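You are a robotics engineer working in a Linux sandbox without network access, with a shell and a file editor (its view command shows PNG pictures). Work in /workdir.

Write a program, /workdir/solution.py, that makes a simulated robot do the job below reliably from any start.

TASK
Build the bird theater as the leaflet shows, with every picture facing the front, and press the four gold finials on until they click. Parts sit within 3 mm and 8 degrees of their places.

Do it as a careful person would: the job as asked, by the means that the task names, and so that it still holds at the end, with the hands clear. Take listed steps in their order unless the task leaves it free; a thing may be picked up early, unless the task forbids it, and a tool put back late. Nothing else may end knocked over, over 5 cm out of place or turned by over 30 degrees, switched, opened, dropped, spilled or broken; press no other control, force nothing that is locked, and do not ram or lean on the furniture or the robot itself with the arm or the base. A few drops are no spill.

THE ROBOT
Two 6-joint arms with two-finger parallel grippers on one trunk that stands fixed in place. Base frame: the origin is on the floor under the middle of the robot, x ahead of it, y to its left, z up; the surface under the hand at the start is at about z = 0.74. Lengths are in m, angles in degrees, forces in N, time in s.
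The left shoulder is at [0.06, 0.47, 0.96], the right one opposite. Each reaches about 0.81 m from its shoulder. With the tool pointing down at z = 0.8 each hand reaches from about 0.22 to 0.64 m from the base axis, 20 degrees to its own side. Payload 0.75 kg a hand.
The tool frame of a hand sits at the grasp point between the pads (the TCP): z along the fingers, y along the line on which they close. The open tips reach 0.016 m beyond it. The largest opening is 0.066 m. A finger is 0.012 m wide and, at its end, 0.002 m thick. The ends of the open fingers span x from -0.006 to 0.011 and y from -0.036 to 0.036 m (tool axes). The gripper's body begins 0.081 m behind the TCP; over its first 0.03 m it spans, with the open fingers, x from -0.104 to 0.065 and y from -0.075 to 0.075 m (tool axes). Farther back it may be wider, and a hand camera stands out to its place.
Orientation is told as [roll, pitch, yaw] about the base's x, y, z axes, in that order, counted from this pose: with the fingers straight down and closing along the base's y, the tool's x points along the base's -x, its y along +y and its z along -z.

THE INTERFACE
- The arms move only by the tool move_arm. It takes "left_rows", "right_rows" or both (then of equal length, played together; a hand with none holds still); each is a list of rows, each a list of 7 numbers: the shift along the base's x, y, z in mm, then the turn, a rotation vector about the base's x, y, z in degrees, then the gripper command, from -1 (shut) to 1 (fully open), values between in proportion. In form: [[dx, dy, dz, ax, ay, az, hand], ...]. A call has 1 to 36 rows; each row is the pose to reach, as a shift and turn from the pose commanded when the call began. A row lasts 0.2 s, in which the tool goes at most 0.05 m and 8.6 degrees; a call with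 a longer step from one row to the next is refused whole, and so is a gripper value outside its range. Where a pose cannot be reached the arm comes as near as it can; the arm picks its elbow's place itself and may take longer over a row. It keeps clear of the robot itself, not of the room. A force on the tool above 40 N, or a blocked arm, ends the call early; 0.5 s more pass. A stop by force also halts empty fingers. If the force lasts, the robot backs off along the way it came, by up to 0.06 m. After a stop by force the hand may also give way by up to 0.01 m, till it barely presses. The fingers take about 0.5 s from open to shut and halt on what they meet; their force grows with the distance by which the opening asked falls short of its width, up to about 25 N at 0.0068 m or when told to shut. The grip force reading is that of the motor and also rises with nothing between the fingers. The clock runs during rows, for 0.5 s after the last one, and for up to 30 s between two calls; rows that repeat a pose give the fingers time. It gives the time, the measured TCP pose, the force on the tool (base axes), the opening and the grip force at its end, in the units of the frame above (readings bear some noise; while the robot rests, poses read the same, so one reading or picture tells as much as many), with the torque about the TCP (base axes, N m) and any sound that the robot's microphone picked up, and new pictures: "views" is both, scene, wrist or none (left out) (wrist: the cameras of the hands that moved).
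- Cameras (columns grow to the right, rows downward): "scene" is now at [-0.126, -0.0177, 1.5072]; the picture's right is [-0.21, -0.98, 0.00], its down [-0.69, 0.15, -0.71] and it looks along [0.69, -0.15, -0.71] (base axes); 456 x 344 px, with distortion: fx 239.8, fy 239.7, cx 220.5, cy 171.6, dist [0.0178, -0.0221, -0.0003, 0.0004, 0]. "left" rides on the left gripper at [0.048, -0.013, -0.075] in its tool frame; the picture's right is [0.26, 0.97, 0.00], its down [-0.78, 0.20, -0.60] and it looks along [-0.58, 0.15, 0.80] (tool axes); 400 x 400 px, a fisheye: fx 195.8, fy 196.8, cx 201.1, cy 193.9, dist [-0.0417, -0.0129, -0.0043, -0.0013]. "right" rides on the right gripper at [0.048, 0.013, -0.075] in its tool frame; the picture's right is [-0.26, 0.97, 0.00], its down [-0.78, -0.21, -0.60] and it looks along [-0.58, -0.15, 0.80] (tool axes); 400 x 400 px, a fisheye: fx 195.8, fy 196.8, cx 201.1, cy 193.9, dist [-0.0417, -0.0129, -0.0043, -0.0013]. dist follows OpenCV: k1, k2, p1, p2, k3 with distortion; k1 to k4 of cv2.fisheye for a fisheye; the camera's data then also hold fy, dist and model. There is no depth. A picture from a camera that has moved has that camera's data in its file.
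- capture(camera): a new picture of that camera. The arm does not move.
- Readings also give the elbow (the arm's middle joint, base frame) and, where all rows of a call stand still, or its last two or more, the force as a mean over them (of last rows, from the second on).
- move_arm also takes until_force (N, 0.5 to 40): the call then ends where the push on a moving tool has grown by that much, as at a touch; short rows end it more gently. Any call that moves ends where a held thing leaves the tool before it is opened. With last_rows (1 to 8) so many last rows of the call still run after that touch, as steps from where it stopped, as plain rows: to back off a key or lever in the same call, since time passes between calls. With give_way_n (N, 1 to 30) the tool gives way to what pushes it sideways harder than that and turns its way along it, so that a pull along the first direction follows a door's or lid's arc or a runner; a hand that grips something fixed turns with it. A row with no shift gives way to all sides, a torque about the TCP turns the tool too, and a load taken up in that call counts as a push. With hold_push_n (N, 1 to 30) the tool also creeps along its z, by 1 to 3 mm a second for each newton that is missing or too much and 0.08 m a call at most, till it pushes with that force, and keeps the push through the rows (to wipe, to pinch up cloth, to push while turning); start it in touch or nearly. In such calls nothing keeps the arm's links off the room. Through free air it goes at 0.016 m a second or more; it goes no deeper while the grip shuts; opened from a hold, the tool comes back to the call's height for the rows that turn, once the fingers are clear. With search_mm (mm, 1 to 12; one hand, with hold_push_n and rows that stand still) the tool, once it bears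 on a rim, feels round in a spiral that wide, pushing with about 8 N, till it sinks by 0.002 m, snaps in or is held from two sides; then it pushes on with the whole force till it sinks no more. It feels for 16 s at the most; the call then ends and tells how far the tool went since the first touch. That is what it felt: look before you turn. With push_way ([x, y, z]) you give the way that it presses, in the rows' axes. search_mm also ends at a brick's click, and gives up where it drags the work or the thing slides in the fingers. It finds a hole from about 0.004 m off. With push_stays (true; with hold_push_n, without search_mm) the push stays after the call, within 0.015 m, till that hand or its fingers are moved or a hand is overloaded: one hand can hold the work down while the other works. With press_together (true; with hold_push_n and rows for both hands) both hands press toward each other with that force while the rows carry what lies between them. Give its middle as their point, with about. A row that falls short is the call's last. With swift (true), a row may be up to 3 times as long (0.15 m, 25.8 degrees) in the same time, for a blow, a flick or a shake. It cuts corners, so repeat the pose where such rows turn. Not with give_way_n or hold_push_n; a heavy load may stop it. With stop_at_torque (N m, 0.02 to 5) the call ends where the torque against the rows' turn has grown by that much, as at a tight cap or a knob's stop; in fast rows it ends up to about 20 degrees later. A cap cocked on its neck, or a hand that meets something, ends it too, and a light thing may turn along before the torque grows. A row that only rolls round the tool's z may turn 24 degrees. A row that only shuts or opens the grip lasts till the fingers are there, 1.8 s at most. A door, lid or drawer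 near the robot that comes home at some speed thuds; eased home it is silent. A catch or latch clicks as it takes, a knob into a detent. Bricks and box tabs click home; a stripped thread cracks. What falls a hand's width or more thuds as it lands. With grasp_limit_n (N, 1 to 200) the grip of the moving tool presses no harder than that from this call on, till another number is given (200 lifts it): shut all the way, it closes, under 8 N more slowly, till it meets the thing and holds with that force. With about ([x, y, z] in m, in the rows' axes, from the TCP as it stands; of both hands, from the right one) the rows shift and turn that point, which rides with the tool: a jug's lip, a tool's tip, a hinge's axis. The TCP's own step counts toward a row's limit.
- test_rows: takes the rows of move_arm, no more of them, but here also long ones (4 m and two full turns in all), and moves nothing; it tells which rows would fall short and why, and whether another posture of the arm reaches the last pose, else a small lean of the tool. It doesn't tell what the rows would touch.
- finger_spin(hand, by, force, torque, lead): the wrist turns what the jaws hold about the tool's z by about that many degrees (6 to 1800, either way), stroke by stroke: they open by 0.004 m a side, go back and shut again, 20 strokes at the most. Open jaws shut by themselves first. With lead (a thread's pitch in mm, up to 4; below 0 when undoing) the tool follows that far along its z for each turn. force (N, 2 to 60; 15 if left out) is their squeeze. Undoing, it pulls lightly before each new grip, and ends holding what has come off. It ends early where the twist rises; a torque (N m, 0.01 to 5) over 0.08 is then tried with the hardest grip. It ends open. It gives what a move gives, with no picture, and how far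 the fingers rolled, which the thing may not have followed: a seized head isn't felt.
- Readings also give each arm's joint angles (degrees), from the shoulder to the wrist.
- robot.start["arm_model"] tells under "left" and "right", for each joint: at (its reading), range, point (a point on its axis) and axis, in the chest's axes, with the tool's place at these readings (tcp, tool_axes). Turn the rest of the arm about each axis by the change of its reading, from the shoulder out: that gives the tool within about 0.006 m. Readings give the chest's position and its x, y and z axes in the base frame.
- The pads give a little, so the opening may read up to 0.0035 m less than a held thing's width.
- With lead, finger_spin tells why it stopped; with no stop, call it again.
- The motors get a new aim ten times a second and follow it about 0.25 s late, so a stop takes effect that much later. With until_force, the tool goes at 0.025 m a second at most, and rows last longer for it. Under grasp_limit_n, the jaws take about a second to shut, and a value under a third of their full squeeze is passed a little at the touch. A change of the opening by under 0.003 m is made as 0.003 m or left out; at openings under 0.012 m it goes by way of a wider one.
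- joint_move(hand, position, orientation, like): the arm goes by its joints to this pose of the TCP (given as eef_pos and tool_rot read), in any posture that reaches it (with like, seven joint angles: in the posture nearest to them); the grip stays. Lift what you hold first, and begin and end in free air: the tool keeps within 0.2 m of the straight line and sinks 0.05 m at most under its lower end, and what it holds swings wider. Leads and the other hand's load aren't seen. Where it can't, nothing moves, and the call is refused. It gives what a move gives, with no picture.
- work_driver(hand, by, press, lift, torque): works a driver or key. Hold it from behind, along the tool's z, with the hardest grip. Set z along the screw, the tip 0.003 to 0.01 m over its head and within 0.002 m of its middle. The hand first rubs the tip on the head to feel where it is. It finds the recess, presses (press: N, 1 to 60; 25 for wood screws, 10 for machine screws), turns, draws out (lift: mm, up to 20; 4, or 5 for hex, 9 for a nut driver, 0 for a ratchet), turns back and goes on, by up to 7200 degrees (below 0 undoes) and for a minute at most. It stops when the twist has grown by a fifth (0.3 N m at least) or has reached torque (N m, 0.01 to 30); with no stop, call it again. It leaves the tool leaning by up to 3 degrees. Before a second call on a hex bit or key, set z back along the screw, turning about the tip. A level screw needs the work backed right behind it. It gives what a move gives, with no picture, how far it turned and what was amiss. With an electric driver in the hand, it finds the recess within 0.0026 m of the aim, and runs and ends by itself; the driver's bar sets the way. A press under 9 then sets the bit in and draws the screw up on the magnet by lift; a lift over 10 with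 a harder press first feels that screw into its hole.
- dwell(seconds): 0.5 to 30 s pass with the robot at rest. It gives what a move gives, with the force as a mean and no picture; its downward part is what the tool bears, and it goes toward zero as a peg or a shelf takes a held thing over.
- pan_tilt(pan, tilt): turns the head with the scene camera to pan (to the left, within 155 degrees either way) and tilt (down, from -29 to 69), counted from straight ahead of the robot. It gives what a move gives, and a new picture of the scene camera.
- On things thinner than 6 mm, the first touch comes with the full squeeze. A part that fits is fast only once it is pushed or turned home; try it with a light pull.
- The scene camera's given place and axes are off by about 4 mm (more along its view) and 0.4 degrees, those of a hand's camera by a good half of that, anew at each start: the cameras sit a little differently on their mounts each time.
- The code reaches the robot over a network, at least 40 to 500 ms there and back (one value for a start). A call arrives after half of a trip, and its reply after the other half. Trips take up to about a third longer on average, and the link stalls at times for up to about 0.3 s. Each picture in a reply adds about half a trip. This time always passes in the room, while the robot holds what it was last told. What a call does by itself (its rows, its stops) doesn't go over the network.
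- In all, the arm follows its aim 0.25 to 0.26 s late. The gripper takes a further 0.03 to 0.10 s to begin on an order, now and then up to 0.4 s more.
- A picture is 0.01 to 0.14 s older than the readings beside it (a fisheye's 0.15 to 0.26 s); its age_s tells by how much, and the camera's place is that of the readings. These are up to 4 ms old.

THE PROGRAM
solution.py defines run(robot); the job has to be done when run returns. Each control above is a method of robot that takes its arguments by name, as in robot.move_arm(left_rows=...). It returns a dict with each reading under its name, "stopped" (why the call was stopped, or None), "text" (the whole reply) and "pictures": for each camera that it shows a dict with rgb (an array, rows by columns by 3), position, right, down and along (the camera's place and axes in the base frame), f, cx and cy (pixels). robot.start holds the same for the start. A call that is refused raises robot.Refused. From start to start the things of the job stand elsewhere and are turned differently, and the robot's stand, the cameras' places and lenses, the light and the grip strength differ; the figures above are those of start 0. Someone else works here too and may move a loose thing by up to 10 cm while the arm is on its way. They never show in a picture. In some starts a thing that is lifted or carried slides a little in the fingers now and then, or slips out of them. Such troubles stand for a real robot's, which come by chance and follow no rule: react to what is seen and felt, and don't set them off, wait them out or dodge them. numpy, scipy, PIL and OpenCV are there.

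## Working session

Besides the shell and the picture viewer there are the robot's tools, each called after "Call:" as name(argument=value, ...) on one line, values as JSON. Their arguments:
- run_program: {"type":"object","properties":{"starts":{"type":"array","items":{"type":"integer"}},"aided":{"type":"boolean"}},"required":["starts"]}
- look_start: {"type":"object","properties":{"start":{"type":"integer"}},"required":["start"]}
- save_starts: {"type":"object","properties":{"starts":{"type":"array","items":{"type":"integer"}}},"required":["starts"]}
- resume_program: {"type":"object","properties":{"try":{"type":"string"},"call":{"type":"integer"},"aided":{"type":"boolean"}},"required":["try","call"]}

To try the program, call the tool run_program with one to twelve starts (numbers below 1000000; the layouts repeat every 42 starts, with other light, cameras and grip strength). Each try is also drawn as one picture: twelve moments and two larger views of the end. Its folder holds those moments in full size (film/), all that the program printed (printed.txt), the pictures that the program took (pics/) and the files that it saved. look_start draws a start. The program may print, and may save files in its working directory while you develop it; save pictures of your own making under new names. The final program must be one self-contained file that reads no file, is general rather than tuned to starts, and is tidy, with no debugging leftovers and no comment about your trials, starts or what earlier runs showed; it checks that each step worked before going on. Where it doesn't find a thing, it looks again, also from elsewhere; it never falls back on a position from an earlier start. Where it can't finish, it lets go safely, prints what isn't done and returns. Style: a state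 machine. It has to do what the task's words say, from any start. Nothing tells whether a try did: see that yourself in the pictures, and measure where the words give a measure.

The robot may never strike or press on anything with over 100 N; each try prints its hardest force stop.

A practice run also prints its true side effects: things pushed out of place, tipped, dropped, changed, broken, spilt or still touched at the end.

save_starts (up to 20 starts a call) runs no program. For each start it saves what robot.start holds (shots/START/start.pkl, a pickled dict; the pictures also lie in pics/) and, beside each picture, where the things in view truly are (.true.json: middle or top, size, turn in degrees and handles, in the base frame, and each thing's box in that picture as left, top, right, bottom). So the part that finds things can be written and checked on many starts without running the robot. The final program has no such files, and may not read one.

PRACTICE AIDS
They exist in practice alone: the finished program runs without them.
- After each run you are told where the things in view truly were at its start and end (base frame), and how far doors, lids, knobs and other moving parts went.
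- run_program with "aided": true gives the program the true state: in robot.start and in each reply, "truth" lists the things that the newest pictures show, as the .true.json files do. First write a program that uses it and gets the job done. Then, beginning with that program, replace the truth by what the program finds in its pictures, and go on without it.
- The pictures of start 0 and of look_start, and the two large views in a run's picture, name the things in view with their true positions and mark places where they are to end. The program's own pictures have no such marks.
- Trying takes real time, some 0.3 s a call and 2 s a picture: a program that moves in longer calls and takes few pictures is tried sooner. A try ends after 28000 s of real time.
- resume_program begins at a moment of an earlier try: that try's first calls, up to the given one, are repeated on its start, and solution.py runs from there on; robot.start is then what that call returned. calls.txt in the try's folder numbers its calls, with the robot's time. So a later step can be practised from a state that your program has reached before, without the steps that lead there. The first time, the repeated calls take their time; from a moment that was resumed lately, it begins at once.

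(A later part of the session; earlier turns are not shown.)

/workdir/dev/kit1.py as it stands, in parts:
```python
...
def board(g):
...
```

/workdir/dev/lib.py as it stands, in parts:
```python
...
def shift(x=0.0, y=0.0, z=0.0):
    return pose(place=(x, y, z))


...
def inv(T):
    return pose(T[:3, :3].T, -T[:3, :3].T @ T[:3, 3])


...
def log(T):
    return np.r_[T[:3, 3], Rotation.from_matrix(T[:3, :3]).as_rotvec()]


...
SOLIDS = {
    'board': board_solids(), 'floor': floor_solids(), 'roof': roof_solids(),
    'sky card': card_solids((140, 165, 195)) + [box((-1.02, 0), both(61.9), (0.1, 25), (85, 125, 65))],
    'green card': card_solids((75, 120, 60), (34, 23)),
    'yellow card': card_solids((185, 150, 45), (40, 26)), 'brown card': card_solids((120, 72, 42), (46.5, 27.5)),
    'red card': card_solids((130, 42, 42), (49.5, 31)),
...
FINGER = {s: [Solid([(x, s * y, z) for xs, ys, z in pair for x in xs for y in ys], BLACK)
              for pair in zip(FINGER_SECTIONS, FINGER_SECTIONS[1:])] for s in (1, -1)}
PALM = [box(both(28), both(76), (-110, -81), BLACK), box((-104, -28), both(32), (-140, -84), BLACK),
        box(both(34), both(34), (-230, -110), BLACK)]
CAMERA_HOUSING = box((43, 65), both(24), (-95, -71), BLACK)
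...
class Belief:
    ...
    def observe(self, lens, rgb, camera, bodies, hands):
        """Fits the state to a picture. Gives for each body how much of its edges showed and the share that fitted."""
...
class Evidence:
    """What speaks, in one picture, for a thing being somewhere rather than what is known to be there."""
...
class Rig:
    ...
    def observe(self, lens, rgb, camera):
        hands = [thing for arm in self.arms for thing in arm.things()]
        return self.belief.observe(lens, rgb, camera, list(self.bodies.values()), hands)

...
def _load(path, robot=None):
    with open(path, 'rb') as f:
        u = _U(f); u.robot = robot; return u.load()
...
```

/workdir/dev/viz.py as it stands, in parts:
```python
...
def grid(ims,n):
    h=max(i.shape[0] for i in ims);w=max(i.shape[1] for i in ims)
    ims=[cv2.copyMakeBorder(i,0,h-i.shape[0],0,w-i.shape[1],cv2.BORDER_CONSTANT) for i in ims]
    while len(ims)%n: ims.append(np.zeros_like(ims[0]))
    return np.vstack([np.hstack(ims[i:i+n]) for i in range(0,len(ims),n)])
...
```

Call:
run_program(starts=[0,1,14,15,22,13,31,36,33,3,16,9], aided=true)

```text
start 0: the program ran to its end; ended at 39 s after 18 calls; force stops 0; side effects: none; picture: runs/022_start0/film.png
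truly, at the start (base frame, m): grooved wall middle [0.616, 0.22, 0.793], turned -180.0 degrees; grooved wall middle [0.425, -0.414, 0.793], turned 90.0 degrees; sky card middle [0.59, 0.085, 0.796], turned -90.0 degrees; green hedge card middle [0.53, 0.22, 0.796], turned -90.0 degrees; yellow leaf card middle [0.485, 0.085, 0.796], turned -90.0 degrees; brown leaf card middle [0.405, 0.22, 0.796], turned -90.0 degrees; red curtain card middle [0.379, 0.085, 0.797], turned -90.0 degrees; robin cutout middle [0.385, -0.214, 0.785], turned -90.0 degrees; purple flower cutout middle [0.385, -0.275, 0.78], turned -90.0 degrees; fern cutout middle [0.385, -0.335, 0.778], turned -90.0 degrees; theater roof middle [0.56, -0.28, 0.761], turned -90.0 degrees; gold finial middle [0.447, -0.205, 0.761], turned -90.0 degrees; gold finial middle [0.467, -0.253, 0.758], turned -131.0 degrees; gold finial middle [0.447, -0.301, 0.761], turned -90.0 degrees; gold finial middle [0.447, -0.349, 0.761], turned -90.0 degrees; theater floor middle [0.495, -0.08, 0.807], turned -90.0 degrees
truly, at the end (base frame, m): grooved wall middle [0.616, 0.22, 0.793], turned -180.0 degrees; grooved wall middle [0.425, -0.414, 0.793], turned 90.0 degrees; sky card middle [0.59, 0.085, 0.796], turned -90.0 degrees; green hedge card middle [0.53, 0.22, 0.796], turned -90.0 degrees; yellow leaf card middle [0.485, 0.085, 0.796], turned -90.0 degrees; brown leaf card middle [0.405, 0.22, 0.796], turned -90.0 degrees; red curtain card middle [0.379, 0.085, 0.797], turned -90.0 degrees; robin cutout middle [0.385, -0.214, 0.785], turned -90.0 degrees; purple flower cutout middle [0.385, -0.275, 0.78], turned -90.0 degrees; fern cutout middle [0.385, -0.335, 0.778], turned -90.0 degrees; theater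 roof middle [0.56, -0.28, 0.761], turned -90.0 degrees; gold finial middle [0.447, -0.205, 0.761], turned -90.0 degrees; gold finial middle [0.467, -0.253, 0.758], turned -131.0 degrees; gold finial middle [0.447, -0.301, 0.761], turned -90.0 degrees; gold finial middle [0.447, -0.349, 0.761], turned -90.0 degrees; theater floor middle [0.495, -0.08, 0.807], turned -90.0 degrees

start 1: the program ran to its end; ended at 35 s after 18 calls; force stops 0; side effects: none; picture: runs/022_start1/film.png
truly, at the start (base frame, m): grooved wall middle [0.666, 0.27, 0.793], turned -180.0 degrees; grooved wall middle [0.475, -0.364, 0.793], turned 90.0 degrees; sky card middle [0.64, 0.135, 0.796], turned -90.0 degrees; green hedge card middle [0.58, 0.27, 0.796], turned -90.0 degrees; yellow leaf card middle [0.535, 0.135, 0.796], turned -90.0 degrees; brown leaf card middle [0.455, 0.27, 0.796], turned -90.0 degrees; red curtain card middle [0.429, 0.135, 0.797], turned -90.0 degrees; robin cutout middle [0.435, -0.164, 0.785], turned -90.0 degrees; purple flower cutout middle [0.435, -0.225, 0.78], turned -90.0 degrees; theater roof middle [0.632, -0.348, 0.761], turned 2.0 degrees; gold finial middle [0.504, -0.137, 0.758], turned 69.0 degrees; gold finial middle [0.506, -0.194, 0.758], turned 78.0 degrees; gold finial middle [0.497, -0.251, 0.761], turned -90.0 degrees; folded yellow t-shirt middle [0.186, 0.834, 0.77], turned 1.0 degrees; folded yellow t-shirt middle [0.192, 0.84, 0.75], turned -1.0 degrees; theater floor middle [0.545, -0.03, 0.807], turned -90.0 degrees
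truly, at the end (base frame, m): grooved wall middle [0.666, 0.27, 0.793], turned -180.0 degrees; grooved wall middle [0.475, -0.364, 0.793], turned 90.0 degrees; sky card middle [0.64, 0.135, 0.796], turned -90.0 degrees; green hedge card middle [0.58, 0.27, 0.796], turned -90.0 degrees; yellow leaf card middle [0.535, 0.135, 0.796], turned -90.0 degrees; brown leaf card middle [0.455, 0.27, 0.796], turned -90.0 degrees; red curtain card middle [0.429, 0.135, 0.797], turned -90.0 degrees; robin cutout middle [0.435, -0.164, 0.785], turned -90.0 degrees; purple flower cutout middle [0.435, -0.225, 0.78], turned -90.0 degrees; fern cutout middle [0.435, -0.285, 0.778], turned -90.0 degrees; theater roof middle [0.632, -0.348, 0.761], turned 2.0 degrees; gold finial middle [0.504, -0.137, 0.758], turned 69.0 degrees; gold finial middle [0.506, -0.194, 0.758], turned 78.0 degrees; gold finial middle [0.497, -0.251, 0.761], turned -90.0 degrees; gold finial middle [0.517, -0.316, 0.758], turned 153.0 degrees; theater floor middle [0.545, -0.03, 0.807], turned -90.0 degrees

start 14: the program ran to its end; ended at 40 s after 18 calls; force stops 0; side effects: none; picture: runs/022_start14/film.png
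truly, at the start (base frame, m): grooved wall middle [0.716, 0.32, 0.793], turned -180.0 degrees; grooved wall middle [0.525, -0.314, 0.793], turned 90.0 degrees; sky card middle [0.69, 0.185, 0.796], turned -90.0 degrees; green hedge card middle [0.63, 0.32, 0.796], turned -90.0 degrees; yellow leaf card middle [0.585, 0.185, 0.796], turned -90.0 degrees; brown leaf card middle [0.505, 0.32, 0.796], turned -90.0 degrees; red curtain card middle [0.479, 0.185, 0.797], turned -90.0 degrees; robin cutout middle [0.485, -0.114, 0.785], turned -90.0 degrees; purple flower cutout middle [0.485, -0.175, 0.78], turned -90.0 degrees; fern cutout middle [0.485, -0.235, 0.778], turned -90.0 degrees; theater roof middle [0.66, -0.18, 0.761], turned -90.0 degrees; gold finial middle [0.542, -0.091, 0.758], turned 84.0 degrees; gold finial middle [0.541, -0.167, 0.758], turned -77.0 degrees; gold finial middle [0.547, -0.201, 0.761], turned -90.0 degrees; gold finial middle [0.537, -0.258, 0.758], turned -69.0 degrees; theater floor middle [0.595, 0.02, 0.807], turned -90.0 degrees
truly, at the end (base frame, m): grooved wall middle [0.716, 0.32, 0.793], turned -180.0 degrees; grooved wall middle [0.525, -0.314, 0.793], turned 90.0 degrees; sky card middle [0.69, 0.185, 0.796], turned -90.0 degrees; green hedge card middle [0.63, 0.32, 0.796], turned -90.0 degrees; yellow leaf card middle [0.585, 0.185, 0.796], turned -90.0 degrees; brown leaf card middle [0.505, 0.32, 0.796], turned -90.0 degrees; red curtain card middle [0.479, 0.185, 0.797], turned -90.0 degrees; robin cutout middle [0.485, -0.114, 0.785], turned -90.0 degrees; purple flower cutout middle [0.485, -0.175, 0.78], turned -90.0 degrees; fern cutout middle [0.485, -0.235, 0.778], turned -90.0 degrees; theater roof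 middle [0.66, -0.18, 0.761], turned -90.0 degrees; gold finial middle [0.542, -0.091, 0.758], turned 84.0 degrees; gold finial middle [0.541, -0.167, 0.758], turned -77.0 degrees; gold finial middle [0.547, -0.201, 0.761], turned -90.0 degrees; gold finial middle [0.537, -0.258, 0.758], turned -69.0 degrees; theater floor middle [0.595, 0.02, 0.807], turned -90.0 degrees

start 15: the program ran to its end; ended at 34 s after 18 calls; force stops 0; side effects: none; picture: runs/022_start15/film.png
truly, at the start (base frame, m): grooved wall middle [0.566, 0.37, 0.793], turned -180.0 degrees; grooved wall middle [0.375, -0.264, 0.793], turned 90.0 degrees; sky card middle [0.54, 0.235, 0.796], turned -90.0 degrees; green hedge card middle [0.48, 0.37, 0.796], turned -90.0 degrees; yellow leaf card middle [0.435, 0.235, 0.796], turned -90.0 degrees; brown leaf card middle [0.355, 0.37, 0.796], turned -90.0 degrees; red curtain card middle [0.329, 0.235, 0.797], turned -90.0 degrees; robin cutout middle [0.335, -0.064, 0.785], turned -90.0 degrees; purple flower cutout middle [0.335, -0.125, 0.78], turned -90.0 degrees; fern cutout middle [0.335, -0.185, 0.778], turned -90.0 degrees; theater roof middle [0.533, -0.222, 0.761], turned 94.0 degrees; gold finial middle [0.377, -0.038, 0.758], turned -102.0 degrees; gold finial middle [0.397, -0.103, 0.761], turned -90.0 degrees; gold finial middle [0.379, -0.156, 0.758], turned 108.0 degrees; gold finial middle [0.393, -0.218, 0.758], turned -21.0 degrees; theater floor middle [0.445, 0.07, 0.807], turned -90.0 degrees
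truly, at the end (base frame, m): grooved wall middle [0.566, 0.37, 0.793], turned -180.0 degrees; grooved wall middle [0.375, -0.264, 0.793], turned 90.0 degrees; sky card middle [0.54, 0.235, 0.796], turned -90.0 degrees; green hedge card middle [0.48, 0.37, 0.796], turned -90.0 degrees; yellow leaf card middle [0.435, 0.235, 0.796], turned -90.0 degrees; brown leaf card middle [0.355, 0.37, 0.796], turned -90.0 degrees; red curtain card middle [0.329, 0.235, 0.797], turned -90.0 degrees; robin cutout middle [0.335, -0.064, 0.785], turned -90.0 degrees; purple flower cutout middle [0.335, -0.125, 0.78], turned -90.0 degrees; fern cutout middle [0.335, -0.185, 0.778], turned -90.0 degrees; theater roof middle [0.533, -0.222, 0.761], turned 94.0 degrees; gold finial middle [0.377, -0.038, 0.758], turned -102.0 degrees; gold finial middle [0.397, -0.103, 0.761], turned -90.0 degrees; gold finial middle [0.379, -0.156, 0.758], turned 108.0 degrees; gold finial middle [0.393, -0.218, 0.758], turned -21.0 degrees; theater floor middle [0.445, 0.07, 0.807], turned -90.0 degrees

start 22: the program ran to its end; ended at 37 s after 18 calls; force stops 0; side effects: none; picture: runs/022_start22/film.png
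truly, at the start (base frame, m): grooved wall middle [0.516, 0.22, 0.793], turned -180.0 degrees; grooved wall middle [0.325, -0.414, 0.793], turned 90.0 degrees; sky card middle [0.49, 0.085, 0.796], turned -90.0 degrees; green hedge card middle [0.43, 0.22, 0.796], turned -90.0 degrees; yellow leaf card middle [0.385, 0.085, 0.796], turned -90.0 degrees; brown leaf card middle [0.305, 0.22, 0.796], turned -90.0 degrees; red curtain card middle [0.279, 0.085, 0.797], turned -90.0 degrees; robin cutout middle [0.285, -0.214, 0.785], turned -90.0 degrees; purple flower cutout middle [0.285, -0.275, 0.78], turned -90.0 degrees; fern cutout middle [0.285, -0.335, 0.778], turned -90.0 degrees; theater roof middle [0.46, -0.28, 0.761], turned -90.0 degrees; gold finial middle [0.357, -0.196, 0.758], turned 8.0 degrees; gold finial middle [0.346, -0.271, 0.758], turned -113.0 degrees; gold finial middle [0.36, -0.308, 0.758], turned -145.0 degrees; gold finial middle [0.347, -0.349, 0.761], turned -90.0 degrees; theater floor middle [0.395, -0.08, 0.807], turned -90.0 degrees
truly, at the end (base frame, m): grooved wall middle [0.516, 0.22, 0.793], turned -180.0 degrees; grooved wall middle [0.325, -0.414, 0.793], turned 90.0 degrees; sky card middle [0.49, 0.085, 0.796], turned -90.0 degrees; green hedge card middle [0.43, 0.22, 0.796], turned -90.0 degrees; yellow leaf card middle [0.385, 0.085, 0.796], turned -90.0 degrees; brown leaf card middle [0.305, 0.22, 0.796], turned -90.0 degrees; red curtain card middle [0.279, 0.085, 0.797], turned -90.0 degrees; robin cutout middle [0.285, -0.214, 0.785], turned -90.0 degrees; purple flower cutout middle [0.285, -0.275, 0.78], turned -90.0 degrees; fern cutout middle [0.285, -0.335, 0.778], turned -90.0 degrees; theater roof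 middle [0.46, -0.28, 0.761], turned -90.0 degrees; gold finial middle [0.357, -0.196, 0.758], turned 8.0 degrees; gold finial middle [0.346, -0.271, 0.758], turned -113.0 degrees; gold finial middle [0.36, -0.308, 0.758], turned -145.0 degrees; gold finial middle [0.347, -0.349, 0.761], turned -90.0 degrees; theater floor middle [0.395, -0.08, 0.807], turned -90.0 degrees

start 13: the program ran to its end; ended at 37 s after 18 calls; force stops 0; side effects: none; picture: runs/022_start13/film.png
truly, at the start (base frame, m): grooved wall middle [0.666, 0.37, 0.793], turned -180.0 degrees; grooved wall middle [0.475, -0.264, 0.793], turned 90.0 degrees; sky card middle [0.64, 0.235, 0.796], turned -90.0 degrees; green hedge card middle [0.58, 0.37, 0.796], turned -90.0 degrees; yellow leaf card middle [0.535, 0.235, 0.796], turned -90.0 degrees; brown leaf card middle [0.455, 0.37, 0.796], turned -90.0 degrees; red curtain card middle [0.429, 0.235, 0.797], turned -90.0 degrees; robin cutout middle [0.435, -0.064, 0.785], turned -90.0 degrees; purple flower cutout middle [0.435, -0.125, 0.78], turned -90.0 degrees; fern cutout middle [0.435, -0.185, 0.778], turned -90.0 degrees; theater roof middle [0.61, -0.13, 0.761], turned -90.0 degrees; gold finial middle [0.497, -0.055, 0.761], turned -90.0 degrees; gold finial middle [0.497, -0.103, 0.761], turned -90.0 degrees; gold finial middle [0.511, -0.134, 0.758], turned -164.0 degrees; gold finial middle [0.497, -0.199, 0.761], turned -90.0 degrees; theater floor middle [0.545, 0.07, 0.807], turned -90.0 degrees
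truly, at the end (base frame, m): grooved wall middle [0.666, 0.37, 0.793], turned -180.0 degrees; grooved wall middle [0.475, -0.264, 0.793], turned 90.0 degrees; sky card middle [0.64, 0.235, 0.796], turned -90.0 degrees; green hedge card middle [0.58, 0.37, 0.796], turned -90.0 degrees; yellow leaf card middle [0.535, 0.235, 0.796], turned -90.0 degrees; brown leaf card middle [0.455, 0.37, 0.796], turned -90.0 degrees; red curtain card middle [0.429, 0.235, 0.797], turned -90.0 degrees; robin cutout middle [0.435, -0.064, 0.785], turned -90.0 degrees; purple flower cutout middle [0.435, -0.125, 0.78], turned -90.0 degrees; fern cutout middle [0.435, -0.185, 0.778], turned -90.0 degrees; theater roof middle [0.61, -0.13, 0.761], turned -90.0 degrees; gold finial middle [0.497, -0.055, 0.761], turned -90.0 degrees; gold finial middle [0.497, -0.103, 0.761], turned -90.0 degrees; gold finial middle [0.511, -0.134, 0.758], turned -164.0 degrees; gold finial middle [0.497, -0.199, 0.761], turned -90.0 degrees; theater floor middle [0.545, 0.07, 0.807], turned -90.0 degrees

start 31: the program ran to its end; ended at 34 s after 18 calls; force stops 0; side effects: none; picture: runs/022_start31/film.png
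truly, at the start (base frame, m): grooved wall middle [0.666, 0.17, 0.793], turned -180.0 degrees; grooved wall middle [0.475, -0.464, 0.793], turned 90.0 degrees; sky card middle [0.64, 0.035, 0.796], turned -90.0 degrees; green hedge card middle [0.58, 0.17, 0.796], turned -90.0 degrees; yellow leaf card middle [0.535, 0.035, 0.796], turned -90.0 degrees; brown leaf card middle [0.455, 0.17, 0.796], turned -90.0 degrees; red curtain card middle [0.429, 0.035, 0.797], turned -90.0 degrees; robin cutout middle [0.435, -0.264, 0.785], turned -90.0 degrees; purple flower cutout middle [0.435, -0.325, 0.78], turned -90.0 degrees; fern cutout middle [0.435, -0.385, 0.778], turned -90.0 degrees; theater roof middle [0.61, -0.33, 0.761], turned -90.0 degrees; gold finial middle [0.483, -0.253, 0.758], turned -78.0 degrees; gold finial middle [0.497, -0.303, 0.761], turned -90.0 degrees; gold finial middle [0.497, -0.351, 0.761], turned -90.0 degrees; gold finial middle [0.497, -0.399, 0.761], turned -90.0 degrees; theater floor middle [0.545, -0.13, 0.807], turned -90.0 degrees
truly, at the end (base frame, m): grooved wall middle [0.666, 0.17, 0.793], turned -180.0 degrees; grooved wall middle [0.475, -0.464, 0.793], turned 90.0 degrees; sky card middle [0.64, 0.035, 0.796], turned -90.0 degrees; green hedge card middle [0.58, 0.17, 0.796], turned -90.0 degrees; yellow leaf card middle [0.535, 0.035, 0.796], turned -90.0 degrees; brown leaf card middle [0.455, 0.17, 0.796], turned -90.0 degrees; red curtain card middle [0.429, 0.035, 0.797], turned -90.0 degrees; robin cutout middle [0.435, -0.264, 0.785], turned -90.0 degrees; purple flower cutout middle [0.435, -0.325, 0.78], turned -90.0 degrees; fern cutout middle [0.435, -0.385, 0.778], turned -90.0 degrees; theater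 roof middle [0.61, -0.33, 0.761], turned -90.0 degrees; gold finial middle [0.483, -0.253, 0.758], turned -78.0 degrees; gold finial middle [0.497, -0.303, 0.761], turned -90.0 degrees; gold finial middle [0.497, -0.351, 0.761], turned -90.0 degrees; gold finial middle [0.497, -0.399, 0.761], turned -90.0 degrees; theater floor middle [0.545, -0.13, 0.807], turned -90.0 degrees

start 36: the program ran to its end; ended at 43 s after 18 calls; force stops 0; side effects: none; picture: runs/022_start36/film.png
truly, at the start (base frame, m): grooved wall middle [0.516, 0.37, 0.793], turned -180.0 degrees; grooved wall middle [0.325, -0.264, 0.793], turned 90.0 degrees; sky card middle [0.49, 0.235, 0.796], turned -90.0 degrees; green hedge card middle [0.43, 0.37, 0.796], turned -90.0 degrees; yellow leaf card middle [0.385, 0.235, 0.796], turned -90.0 degrees; brown leaf card middle [0.305, 0.37, 0.796], turned -90.0 degrees; red curtain card middle [0.279, 0.235, 0.797], turned -90.0 degrees; robin cutout middle [0.285, -0.064, 0.785], turned -90.0 degrees; purple flower cutout middle [0.285, -0.125, 0.78], turned -90.0 degrees; fern cutout middle [0.285, -0.185, 0.778], turned -90.0 degrees; theater roof middle [0.46, -0.13, 0.761], turned -90.0 degrees; gold finial middle [0.349, -0.065, 0.758], turned 54.0 degrees; gold finial middle [0.347, -0.103, 0.761], turned -90.0 degrees; gold finial middle [0.347, -0.151, 0.761], turned -90.0 degrees; gold finial middle [0.347, -0.199, 0.761], turned -90.0 degrees; theater floor middle [0.395, 0.07, 0.807], turned -90.0 degrees
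truly, at the end (base frame, m): grooved wall middle [0.516, 0.37, 0.793], turned -180.0 degrees; grooved wall middle [0.325, -0.264, 0.793], turned 90.0 degrees; sky card middle [0.49, 0.235, 0.796], turned -90.0 degrees; green hedge card middle [0.43, 0.37, 0.796], turned -90.0 degrees; yellow leaf card middle [0.385, 0.235, 0.796], turned -90.0 degrees; brown leaf card middle [0.305, 0.37, 0.796], turned -90.0 degrees; red curtain card middle [0.279, 0.235, 0.797], turned -90.0 degrees; robin cutout middle [0.285, -0.064, 0.785], turned -90.0 degrees; purple flower cutout middle [0.285, -0.125, 0.78], turned -90.0 degrees; fern cutout middle [0.285, -0.185, 0.778], turned -90.0 degrees; theater roof middle [0.46, -0.13, 0.761], turned -90.0 degrees; gold finial middle [0.349, -0.065, 0.758], turned 54.0 degrees; gold finial middle [0.347, -0.103, 0.761], turned -90.0 degrees; gold finial middle [0.347, -0.151, 0.761], turned -90.0 degrees; gold finial middle [0.347, -0.199, 0.761], turned -90.0 degrees; theater floor middle [0.395, 0.07, 0.807], turned -90.0 degrees

start 33: the program ran to its end; ended at 37 s after 18 calls; force stops 0; side effects: none; picture: runs/022_start33/film.png
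truly, at the start (base frame, m): grooved wall middle [0.716, 0.32, 0.793], turned -180.0 degrees; grooved wall middle [0.525, -0.314, 0.793], turned 90.0 degrees; sky card middle [0.69, 0.185, 0.796], turned -90.0 degrees; green hedge card middle [0.63, 0.32, 0.796], turned -90.0 degrees; yellow leaf card middle [0.585, 0.185, 0.796], turned -90.0 degrees; brown leaf card middle [0.505, 0.32, 0.796], turned -90.0 degrees; red curtain card middle [0.479, 0.185, 0.797], turned -90.0 degrees; robin cutout middle [0.485, -0.114, 0.785], turned -90.0 degrees; purple flower cutout middle [0.485, -0.175, 0.78], turned -90.0 degrees; fern cutout middle [0.485, -0.235, 0.778], turned -90.0 degrees; theater roof middle [0.667, -0.169, 0.761], turned 8.0 degrees; gold finial middle [0.547, -0.105, 0.761], turned -90.0 degrees; gold finial middle [0.547, -0.153, 0.761], turned -90.0 degrees; gold finial middle [0.547, -0.201, 0.761], turned -90.0 degrees; gold finial middle [0.547, -0.249, 0.761], turned -90.0 degrees; theater floor middle [0.595, 0.02, 0.807], turned -90.0 degrees
truly, at the end (base frame, m): grooved wall middle [0.716, 0.32, 0.793], turned -180.0 degrees; grooved wall middle [0.525, -0.314, 0.793], turned 90.0 degrees; sky card middle [0.69, 0.185, 0.796], turned -90.0 degrees; green hedge card middle [0.63, 0.32, 0.796], turned -90.0 degrees; yellow leaf card middle [0.585, 0.185, 0.796], turned -90.0 degrees; brown leaf card middle [0.505, 0.32, 0.796], turned -90.0 degrees; red curtain card middle [0.479, 0.185, 0.797], turned -90.0 degrees; robin cutout middle [0.485, -0.114, 0.785], turned -90.0 degrees; purple flower cutout middle [0.485, -0.175, 0.78], turned -90.0 degrees; fern cutout middle [0.485, -0.235, 0.778], turned -90.0 degrees; theater roof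 middle [0.667, -0.169, 0.761], turned 8.0 degrees; gold finial middle [0.547, -0.105, 0.761], turned -90.0 degrees; gold finial middle [0.547, -0.153, 0.761], turned -90.0 degrees; gold finial middle [0.547, -0.201, 0.761], turned -90.0 degrees; gold finial middle [0.547, -0.249, 0.761], turned -90.0 degrees; theater floor middle [0.595, 0.02, 0.807], turned -90.0 degrees

start 3: the program ran to its end; ended at 43 s after 18 calls; force stops 0; side effects: none; picture: runs/022_start3/film.png
truly, at the start (base frame, m): grooved wall middle [0.616, 0.22, 0.793], turned -180.0 degrees; grooved wall middle [0.425, -0.414, 0.793], turned 90.0 degrees; sky card middle [0.59, 0.085, 0.796], turned -90.0 degrees; green hedge card middle [0.53, 0.22, 0.796], turned -90.0 degrees; yellow leaf card middle [0.485, 0.085, 0.796], turned -90.0 degrees; brown leaf card middle [0.405, 0.22, 0.796], turned -90.0 degrees; red curtain card middle [0.379, 0.085, 0.797], turned -90.0 degrees; robin cutout middle [0.385, -0.214, 0.785], turned -90.0 degrees; purple flower cutout middle [0.385, -0.275, 0.78], turned -90.0 degrees; fern cutout middle [0.385, -0.335, 0.778], turned -90.0 degrees; theater roof middle [0.559, -0.297, 0.761], turned -170.0 degrees; gold finial middle [0.447, -0.205, 0.761], turned -90.0 degrees; gold finial middle [0.447, -0.253, 0.761], turned -90.0 degrees; gold finial middle [0.447, -0.301, 0.761], turned -90.0 degrees; gold finial middle [0.447, -0.349, 0.761], turned -90.0 degrees; theater floor middle [0.495, -0.08, 0.807], turned -90.0 degrees
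truly, at the end (base frame, m): grooved wall middle [0.616, 0.22, 0.793], turned -180.0 degrees; grooved wall middle [0.425, -0.414, 0.793], turned 90.0 degrees; sky card middle [0.59, 0.085, 0.796], turned -90.0 degrees; green hedge card middle [0.53, 0.22, 0.796], turned -90.0 degrees; yellow leaf card middle [0.485, 0.085, 0.796], turned -90.0 degrees; brown leaf card middle [0.405, 0.22, 0.796], turned -90.0 degrees; red curtain card middle [0.379, 0.085, 0.797], turned -90.0 degrees; robin cutout middle [0.385, -0.214, 0.785], turned -90.0 degrees; purple flower cutout middle [0.385, -0.275, 0.78], turned -90.0 degrees; fern cutout middle [0.385, -0.335, 0.778], turned -90.0 degrees; theater roof middle [0.559, -0.297, 0.761], turned -170.0 degrees; gold finial middle [0.447, -0.205, 0.761], turned -90.0 degrees; gold finial middle [0.447, -0.253, 0.761], turned -90.0 degrees; gold finial middle [0.447, -0.301, 0.761], turned -90.0 degrees; gold finial middle [0.447, -0.349, 0.761], turned -90.0 degrees; theater floor middle [0.495, -0.08, 0.807], turned -90.0 degrees

start 16: the program ran to its end; ended at 33 s after 18 calls; force stops 0; side effects: none; picture: runs/022_start16/film.png
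truly, at the start (base frame, m): grooved wall middle [0.566, 0.27, 0.793], turned -180.0 degrees; grooved wall middle [0.375, -0.364, 0.793], turned 90.0 degrees; sky card middle [0.54, 0.135, 0.796], turned -90.0 degrees; green hedge card middle [0.48, 0.27, 0.796], turned -90.0 degrees; yellow leaf card middle [0.435, 0.135, 0.796], turned -90.0 degrees; brown leaf card middle [0.355, 0.27, 0.796], turned -90.0 degrees; red curtain card middle [0.329, 0.135, 0.797], turned -90.0 degrees; robin cutout middle [0.335, -0.164, 0.785], turned -90.0 degrees; purple flower cutout middle [0.335, -0.225, 0.78], turned -90.0 degrees; fern cutout middle [0.335, -0.285, 0.778], turned -90.0 degrees; theater roof middle [0.51, -0.23, 0.761], turned -90.0 degrees; gold finial middle [0.397, -0.155, 0.761], turned -90.0 degrees; gold finial middle [0.397, -0.203, 0.761], turned -90.0 degrees; gold finial middle [0.397, -0.251, 0.761], turned -90.0 degrees; gold finial middle [0.397, -0.299, 0.761], turned -90.0 degrees; theater floor middle [0.445, -0.03, 0.807], turned -90.0 degrees
truly, at the end (base frame, m): grooved wall middle [0.566, 0.27, 0.793], turned -180.0 degrees; grooved wall middle [0.375, -0.364, 0.793], turned 90.0 degrees; sky card middle [0.54, 0.135, 0.796], turned -90.0 degrees; green hedge card middle [0.48, 0.27, 0.796], turned -90.0 degrees; yellow leaf card middle [0.435, 0.135, 0.796], turned -90.0 degrees; brown leaf card middle [0.355, 0.27, 0.796], turned -90.0 degrees; red curtain card middle [0.329, 0.135, 0.797], turned -90.0 degrees; robin cutout middle [0.335, -0.164, 0.785], turned -90.0 degrees; purple flower cutout middle [0.335, -0.225, 0.78], turned -90.0 degrees; fern cutout middle [0.335, -0.285, 0.778], turned -90.0 degrees; theater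 roof middle [0.51, -0.23, 0.761], turned -90.0 degrees; gold finial middle [0.397, -0.155, 0.761], turned -90.0 degrees; gold finial middle [0.397, -0.203, 0.761], turned -90.0 degrees; gold finial middle [0.397, -0.251, 0.761], turned -90.0 degrees; gold finial middle [0.397, -0.299, 0.761], turned -90.0 degrees; theater floor middle [0.445, -0.03, 0.807], turned -90.0 degrees

start 9: the program ran to its end; ended at 34 s after 18 calls; force stops 0; side effects: none; picture: runs/022_start9/film.png
truly, at the start (base frame, m): grooved wall middle [0.616, 0.17, 0.793], turned -180.0 degrees; grooved wall middle [0.425, -0.464, 0.793], turned 90.0 degrees; sky card middle [0.59, 0.035, 0.796], turned -90.0 degrees; green hedge card middle [0.53, 0.17, 0.796], turned -90.0 degrees; yellow leaf card middle [0.485, 0.035, 0.796], turned -90.0 degrees; brown leaf card middle [0.405, 0.17, 0.796], turned -90.0 degrees; red curtain card middle [0.379, 0.035, 0.797], turned -90.0 degrees; robin cutout middle [0.385, -0.264, 0.785], turned -90.0 degrees; purple flower cutout middle [0.385, -0.325, 0.78], turned -90.0 degrees; fern cutout middle [0.385, -0.385, 0.778], turned -90.0 degrees; theater roof middle [0.56, -0.33, 0.761], turned -90.0 degrees; gold finial middle [0.447, -0.255, 0.761], turned -90.0 degrees; gold finial middle [0.447, -0.303, 0.761], turned -90.0 degrees; gold finial middle [0.447, -0.351, 0.761], turned -90.0 degrees; gold finial middle [0.447, -0.399, 0.761], turned -90.0 degrees; theater floor middle [0.495, -0.13, 0.807], turned -90.0 degrees
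truly, at the end (base frame, m): grooved wall middle [0.616, 0.17, 0.793], turned -180.0 degrees; grooved wall middle [0.425, -0.464, 0.793], turned 90.0 degrees; sky card middle [0.59, 0.035, 0.796], turned -90.0 degrees; green hedge card middle [0.53, 0.17, 0.796], turned -90.0 degrees; yellow leaf card middle [0.485, 0.035, 0.796], turned -90.0 degrees; brown leaf card middle [0.405, 0.17, 0.796], turned -90.0 degrees; red curtain card middle [0.379, 0.035, 0.797], turned -90.0 degrees; robin cutout middle [0.385, -0.264, 0.785], turned -90.0 degrees; purple flower cutout middle [0.385, -0.325, 0.78], turned -90.0 degrees; fern cutout middle [0.385, -0.385, 0.778], turned -90.0 degrees; theater roof middle [0.56, -0.33, 0.761], turned -90.0 degrees; gold finial middle [0.447, -0.255, 0.761], turned -90.0 degrees; gold finial middle [0.447, -0.303, 0.761], turned -90.0 degrees; gold finial middle [0.447, -0.351, 0.761], turned -90.0 degrees; gold finial middle [0.447, -0.399, 0.761], turned -90.0 degrees; theater floor middle [0.495, -0.13, 0.807], turned -90.0 degrees
```

```bash
cd /workdir/runs; ls -d 0[23]*; for d in 02[2-9]* 03*; do echo $d $(stat -c %y $d/out.txt | cut -c12-19) $(stat -c %y $d/obs/0002.pkl | cut -c12-19); done; cut -c1-120 022*/out.txt
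```

```text
020_start21
021_start21
022_start0
022_start1
022_start13
022_start14
022_start15
022_start16
022_start22
022_start3
022_start31
022_start33
022_start36
022_start9
022_start0 23:02:17 23:01:47
022_start1 23:01:52 23:01:19
022_start13 23:02:13 23:01:45
022_start14 23:02:13 23:01:44
022_start15 23:01:51 23:01:17
022_start16 23:01:55 23:01:19
022_start22 23:02:13 23:01:45
022_start3 23:01:31 23:00:51
022_start31 23:01:23 23:00:51
022_start33 23:01:26 23:00:52
022_start36 23:01:57 23:01:21
022_start9 23:01:25 23:00:50
03*
[2 6s]   look head jump 12.2mm 0.12deg 0.2s board:370/0.56 floor:50/0.64
[4 11s]   look left jump 4.5mm 6.72deg 0.3s board:397/0.58 floor:60/0.60
[5 11s]   look right jump 6.8mm 2.16deg 0.2s board:402/0.66 floor:44/0.82
[7 18s]   look left jump 2.4mm 0.33deg 0.2s board:455/0.57 floor:97/0.58
[8 18s]   look right jump 1.2mm 0.36deg 0.2s board:488/0.62 floor:107/0.68
[10 23s]   look left jump 1.1mm 0.22deg 0.1s board:602/0.54 floor:163/0.52
[11 23s]   look right jump 0.6mm 0.31deg 0.2s board:515/0.61 floor:225/0.67
[13 28s]   look left jump 0.1mm 0.04deg 0.1s board:515/0.61 floor:49/0.46
[14 28s]   look right jump 0.4mm 0.22deg 0.1s board:570/0.67 floor:51/0.75
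[14 28s] SNAP surveyed
[16 34s]   look right jump 0.8mm 0.15deg 0.2s board:571/0.64 floor:131/0.65
[18 39s]   look right jump 0.4mm 0.10deg 0.2s board:456/0.57 floor:57/0.62
[18 39s] SNAP end
[2 6s]   look head jump 4.9mm 0.33deg 0.1s board:289/0.58 floor:32/0.72
[4 10s]   look left jump 6.5mm 2.39deg 0.3s board:431/0.57 floor:9/0.53
[5 10s]   look right jump 4.9mm 1.18deg 0.3s board:399/0.62 floor:8/0.55
[7 16s]   look left jump 3.7mm 0.45deg 0.2s board:506/0.48 floor:93/0.63
[8 16s]   look right jump 0.8mm 0.30deg 0.1s board:507/0.54 floor:86/0.69
[10 21s]   look left jump 0.5mm 0.09deg 0.2s board:618/0.52 floor:186/0.59
[11 21s]   look right jump 1.0mm 0.43deg 0.1s board:526/0.64 floor:194/0.63
[13 25s]   look left jump 0.5mm 0.11deg 0.2s board:541/0.56 floor:32/0.48
[14 25s]   look right jump 0.3mm 0.39deg 0.1s board:512/0.69 floor:21/0.83
[14 25s] SNAP surveyed
[16 30s]   look right jump 0.6mm 0.12deg 0.2s board:548/0.58 floor:123/0.69
[18 35s]   look right jump 0.2mm 0.03deg 0.2s board:463/0.55 floor:14/0.66
[18 35s] SNAP end
[2 7s]   look head jump 4.1mm 0.46deg 0.2s board:339/0.58 floor:41/0.71
[4 11s]   look left jump 6.7mm 2.13deg 0.4s board:538/0.56
[5 11s]   look right jump 6.2mm 4.39deg 0.2s board:376/0.68 floor:29/0.81
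[7 17s]   look left jump 2.1mm 0.19deg 0.2s board:608/0.52 floor:97/0.63
[8 17s]   look right jump 2.6mm 0.40deg 0.2s board:466/0.64 floor:78/0.69
[10 22s]   look left jump 0.3mm 0.31deg 0.2s board:552/0.51 floor:218/0.57
[11 22s]   look right jump 0.9mm 0.15deg 0.2s board:521/0.62 floor:166/0.64
[13 26s]   look left jump 0.3mm 0.13deg 0.1s board:632/0.58 floor:27/0.68
[14 26s]   look right jump 0.3mm 0.05deg 0.1s board:447/0.69 floor:24/0.66
[14 26s] SNAP surveyed
[16 32s]   look right jump 0.7mm 0.14deg 0.2s board:506/0.65 floor:152/0.63
[18 37s]   look right jump 0.5mm 0.09deg 0.2s board:478/0.54
[18 37s] SNAP end
[2 6s]   look head jump 9.0mm 0.21deg 0.2s board:377/0.54 floor:47/0.68
[4 11s]   look left jump 5.4mm 0.41deg 0.3s board:479/0.54
[5 11s]   look right jump 2.9mm 3.03deg 0.3s board:331/0.59
[7 18s]   look left jump 1.2mm 0.24deg 0.2s board:610/0.54 floor:60/0.63
[8 18s]   look right jump 3.5mm 0.28deg 0.1s board:504/0.56 floor:70/0.66
[10 23s]   look left jump 0.9mm 0.19deg 0.2s board:690/0.60 floor:162/0.44
[11 23s]   look right jump 1.2mm 0.27deg 0.2s board:594/0.62 floor:163/0.63
[13 28s]   look left jump 0.5mm 0.30deg 0.1s board:537/0.57
[14 28s]   look right jump 0.3mm 0.18deg 0.1s board:405/0.70
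[14 28s] SNAP surveyed
[16 34s]   look right jump 1.3mm 0.17deg 0.2s board:520/0.63 floor:141/0.66
[18 39s]   look right jump 1.1mm 0.09deg 0.2s board:460/0.51
[18 39s] SNAP end
[2 6s]   look head jump 3.7mm 0.49deg 0.2s board:314/0.50 floor:46/0.67
[4 11s]   look left jump 5.4mm 5.21deg 0.3s board:482/0.53 floor:47/0.72
[5 11s]   look right jump 7.6mm 4.02deg 0.3s board:357/0.51 floor:37/0.75
[7 16s]   look left jump 1.7mm 0.18deg 0.2s board:564/0.49 floor:113/0.64
[8 16s]   look right jump 1.6mm 0.66deg 0.3s board:416/0.50 floor:108/0.66
[10 21s]   look left jump 0.4mm 0.40deg 0.2s board:521/0.49 floor:233/0.62
[11 21s]   look right jump 1.6mm 0.52deg 0.1s board:466/0.54 floor:164/0.60
[13 25s]   look left jump 0.4mm 0.05deg 0.2s board:631/0.60 floor:63/0.57
[14 25s]   look right jump 0.6mm 0.47deg 0.1s board:449/0.60 floor:36/0.72
[14 25s] SNAP surveyed
[16 30s]   look right jump 0.8mm 0.15deg 0.2s board:510/0.53 floor:107/0.74
[18 34s]   look right jump 0.2mm 0.08deg 0.2s board:460/0.48
[18 34s] SNAP end
[2 6s]   look head jump 5.0mm 0.18deg 0.2s board:298/0.55 floor:47/0.73
[4 10s]   look left jump 9.7mm 2.36deg 0.3s board:435/0.57 floor:43/0.65
[5 10s]   look right jump 7.3mm 5.98deg 0.3s board:410/0.65 floor:46/0.81
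[7 16s]   look left jump 1.4mm 0.23deg 0.2s board:469/0.53 floor:108/0.52
[8 16s]   look right jump 2.2mm 0.35deg 0.2s board:456/0.59 floor:131/0.66
[10 20s]   look left jump 0.4mm 0.36deg 0.1s board:572/0.51 floor:190/0.55
[11 20s]   look right jump 0.6mm 0.09deg 0.2s board:536/0.62 floor:199/0.61
[13 24s]   look left jump 0.8mm 0.17deg 0.1s board:552/0.59 floor:53/0.46
[14 24s]   look right jump 0.9mm 0.10deg 0.1s board:543/0.66 floor:64/0.75
[14 24s] SNAP surveyed
[16 29s]   look right jump 0.9mm 0.13deg 0.2s board:579/0.62 floor:124/0.62
[18 33s]   look right jump 0.4mm 0.09deg 0.2s board:507/0.57
[18 33s] SNAP end
[2 6s]   look head jump 19.5mm 1.99deg 0.2s board:304/0.52 floor:46/0.70
[4 11s]   look left jump 6.8mm 2.14deg 0.3s board:377/0.58 floor:52/0.65
[5 11s]   look right jump 4.0mm 2.97deg 0.3s board:363/0.64 floor:23/0.68
[7 17s]   look left jump 1.0mm 0.33deg 0.2s board:467/0.53 floor:95/0.53
[8 17s]   look right jump 2.0mm 0.19deg 0.2s board:479/0.60 floor:107/0.67
[10 22s]   look left jump 0.4mm 0.68deg 0.1s board:573/0.53 floor:172/0.53
[11 22s]   look right jump 0.9mm 0.53deg 0.1s board:492/0.60 floor:224/0.61
[13 27s]   look left jump 0.2mm 0.35deg 0.2s board:486/0.59 floor:33/0.42
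[14 27s]   look right jump 0.5mm 0.09deg 0.1s board:553/0.66 floor:39/0.78
[14 27s] SNAP surveyed
[16 32s]   look right jump 0.9mm 0.22deg 0.2s board:541/0.57 floor:105/0.54
[18 37s]   look right jump 0.4mm 0.05deg 0.2s board:451/0.49
[18 37s] SNAP end
[2 6s]   look head jump 8.7mm 0.26deg 0.2s board:340/0.57 floor:41/0.73
[4 11s]   look left jump 3.1mm 2.00deg 0.3s board:366/0.55 floor:49/0.65
[5 11s]   look right jump 3.7mm 2.27deg 0.3s board:403/0.63 floor:50/0.75
[7 19s]   look left jump 1.9mm 0.32deg 0.2s board:445/0.54 floor:94/0.60
[8 19s]   look right jump 1.4mm 0.45deg 0.1s board:478/0.58 floor:113/0.70
[10 24s]   look left jump 0.7mm 0.49deg 0.2s board:581/0.52 floor:163/0.51
[11 24s]   look right jump 0.5mm 0.37deg 0.2s board:503/0.59 floor:221/0.68
[13 30s]   look left jump 0.1mm 0.15deg 0.1s board:502/0.59 floor:38/0.47
[14 30s]   look right jump 0.5mm 0.17deg 0.1s board:560/0.68 floor:43/0.76
[14 30s] SNAP surveyed
[16 36s]   look right jump 0.6mm 0.11deg 0.1s board:582/0.62 floor:131/0.69
[18 42s]   look right jump 0.4mm 0.08deg 0.2s board:460/0.52 floor:49/0.70
[18 42s] SNAP end
[2 6s]   look head jump 11.4mm 0.14deg 0.2s board:343/0.57 floor:34/0.70
[4 10s]   look left jump 7.3mm 2.54deg 0.3s board:391/0.56 floor:12/0.49
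[5 10s]   look right jump 8.0mm 1.20deg 0.3s board:444/0.67 floor:13/0.55
[7 16s]   look left jump 1.7mm 0.49deg 0.2s board:462/0.52 floor:84/0.56
[8 16s]   look right jump 0.8mm 0.27deg 0.1s board:468/0.63 floor:85/0.66
[10 21s]   look left jump 1.2mm 0.28deg 0.1s board:583/0.52 floor:154/0.56
[11 21s]   look right jump 1.3mm 0.23deg 0.2s board:527/0.62 floor:200/0.68
[13 25s]   look left jump 0.1mm 0.15deg 0.1s board:451/0.57 floor:15/0.68
[14 25s]   look right jump 0.8mm 0.10deg 0.2s board:593/0.69 floor:65/0.71
[14 25s] SNAP surveyed
[16 29s]   look right jump 1.5mm 0.04deg 0.2s board:534/0.57 floor:104/0.67
[18 34s]   look right jump 0.4mm 0.03deg 0.2s board:445/0.52 floor:57/0.61
[18 34s] SNAP end
[2 6s]   look head jump 6.5mm 0.25deg 0.2s board:343/0.55 floor:48/0.67
[4 11s]   look left jump 4.0mm 1.61deg 0.3s board:478/0.54
[5 11s]   look right jump 4.7mm 2.54deg 0.3s board:325/0.59
[7 17s]   look left jump 1.2mm 0.61deg 0.1s board:610/0.52 floor:54/0.57
[8 17s]   look right jump 4.0mm 0.50deg 0.1s board:481/0.58 floor:58/0.70
[10 21s]   look left jump 1.1mm 0.12deg 0.2s board:672/0.62 floor:152/0.55
[11 21s]   look right jump 0.7mm 0.18deg 0.2s board:603/0.64 floor:148/0.61
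[13 26s]   look left jump 0.2mm 0.20deg 0.1s board:542/0.56
[14 26s]   look right jump 0.1mm 0.08deg 0.1s board:420/0.70
[14 26s] SNAP surveyed
[16 32s]   look right jump 1.6mm 0.09deg 0.2s board:536/0.61 floor:154/0.63
[18 37s]   look right jump 0.8mm 0.09deg 0.2s board:487/0.46
[18 37s] SNAP end
[2 7s]   look head jump 6.7mm 0.33deg 0.3s board:358/0.50 floor:48/0.66
[4 12s]   look left jump 8.2mm 7.60deg 0.3s board:483/0.58 floor:65/0.71
[5 12s]   look right jump 8.5mm 3.19deg 0.3s board:354/0.65 floor:49/0.71
[7 19s]   look left jump 0.4mm 0.43deg 0.2s board:572/0.54 floor:118/0.63
[8 19s]   look right jump 1.3mm 0.34deg 0.2s board:426/0.65 floor:104/0.68
[10 24s]   look left jump 0.7mm 0.42deg 0.2s board:535/0.51 floor:238/0.59
[11 24s]   look right jump 1.1mm 0.49deg 0.1s board:517/0.58 floor:147/0.55
[13 30s]   look left jump 0.2mm 0.30deg 0.2s board:641/0.61 floor:62/0.46
[14 30s]   look right jump 0.3mm 0.22deg 0.1s board:473/0.69 floor:47/0.74
[14 30s] SNAP surveyed
[16 36s]   look right jump 1.3mm 0.13deg 0.1s board:498/0.61 floor:116/0.70
[18 42s]   look right jump 0.2mm 0.07deg 0.2s board:493/0.54
[18 42s] SNAP end
[2 6s]   look head jump 6.3mm 0.46deg 0.2s board:256/0.56 floor:42/0.67
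[4 11s]   look left jump 6.0mm 3.23deg 0.3s board:308/0.54 floor:29/0.70
[5 11s]   look right jump 9.3mm 2.53deg 0.3s board:432/0.61 floor:60/0.79
[7 16s]   look left jump 3.6mm 0.42deg 0.1s board:451/0.52 floor:87/0.51
[8 16s]   look right jump 1.4mm 0.22deg 0.1s board:429/0.61 floor:115/0.71
[10 20s]   look left jump 1.0mm 0.50deg 0.2s board:603/0.46 floor:154/0.47
[11 20s]   look right jump 0.6mm 0.34deg 0.1s board:502/0.55 floor:229/0.63
[13 25s]   look left jump 0.5mm 0.14deg 0.1s board:458/0.57 floor:36/0.39
[14 25s]   look right jump 0.4mm 0.18deg 0.1s board:631/0.65 floor:77/0.70
[14 25s] SNAP surveyed
[16 29s]   look right jump 1.2mm 0.11deg 0.2s board:582/0.57 floor:140/0.64
[18 34s]   look right jump 0.5mm 0.10deg 0.2s board:459/0.49 floor:77/0.67
[18 34s] SNAP endstat: cannot statx '03*/out.txt': No such file or directory
stat: cannot statx '03*/obs/0002.pkl': No such file or directory
```

```bash
cd /workdir/dev
cat > t15.py <<'E'
from lib import *
from lib import _load
from viz import grid
import glob,pickle
STARTS=[0,1,14,15,22,13,31,36,33,3,16,9]
def data(s):
    f='/workdir/w/views%d.pkl'%s
    if not os.path.exists(f):
        out=[]
        for p in sorted(glob.glob('/workdir/runs/022_start%d/obs/*.pkl'%s)):
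            w,lens,rgb,cam,tr=_load(p); w.observe(lens,rgb.astype(np.float32),cam); B=inv(w.board.pose)
            out.append((lens,rgb,B@cam.pose,[(a.opening,B@a.pose) for a in w.arms]))
        L=pickle.load(open('/workdir/runs/022_start%d/log.pkl'%s,'rb')); T={}
        for l in L:
            for t in l[3].get('truth') or []: T[(t['name'],tuple(np.round(t['centre'],2)))]=t
        fl=[t for t in T.values() if 'floor' in t['name']][0]
        tr=[(t['name'],np.array(t['centre'])*1000-[*np.array(fl['centre'][:2])*1000,750],t['yaw'],t['tilt']) for t in T.values()]
        _d((out,tr),f)
    out,tr=_load(f)
    def hands(h): return [x for o,T in h for x in [(PALM+[CAMERA_HOUSING],T)]+[(FINGER[s],T@shift(y=s*o/2)) for s in (1,-1)]]
    return [(l,r.astype(np.float32),e,hands(h)) for l,r,e,h in out],tr
from lib import _dump as _d
if __name__=='__main__':
    for s in STARTS: data(s)
    V,tr=data(int(sys.argv[1])); ims=[]
    for k in (0,1,2,5,6,9):
        l,r,e,h=V[k]; E=Evidence(l,r,e,[(SOLIDS['board'],np.eye(4)),(SOLIDS['floor'],np.eye(4))],h)
        ims+=[cv2.resize(r[...,::-1].astype(np.uint8),(400,400)),cv2.resize(np.dstack([E.strange*E.usable*255]*3).astype(np.uint8),(400,400))]
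    cv2.imwrite('../w/a.png',grid(ims,4))
E
python3 t15.py 15
```

```text
(no output)
```

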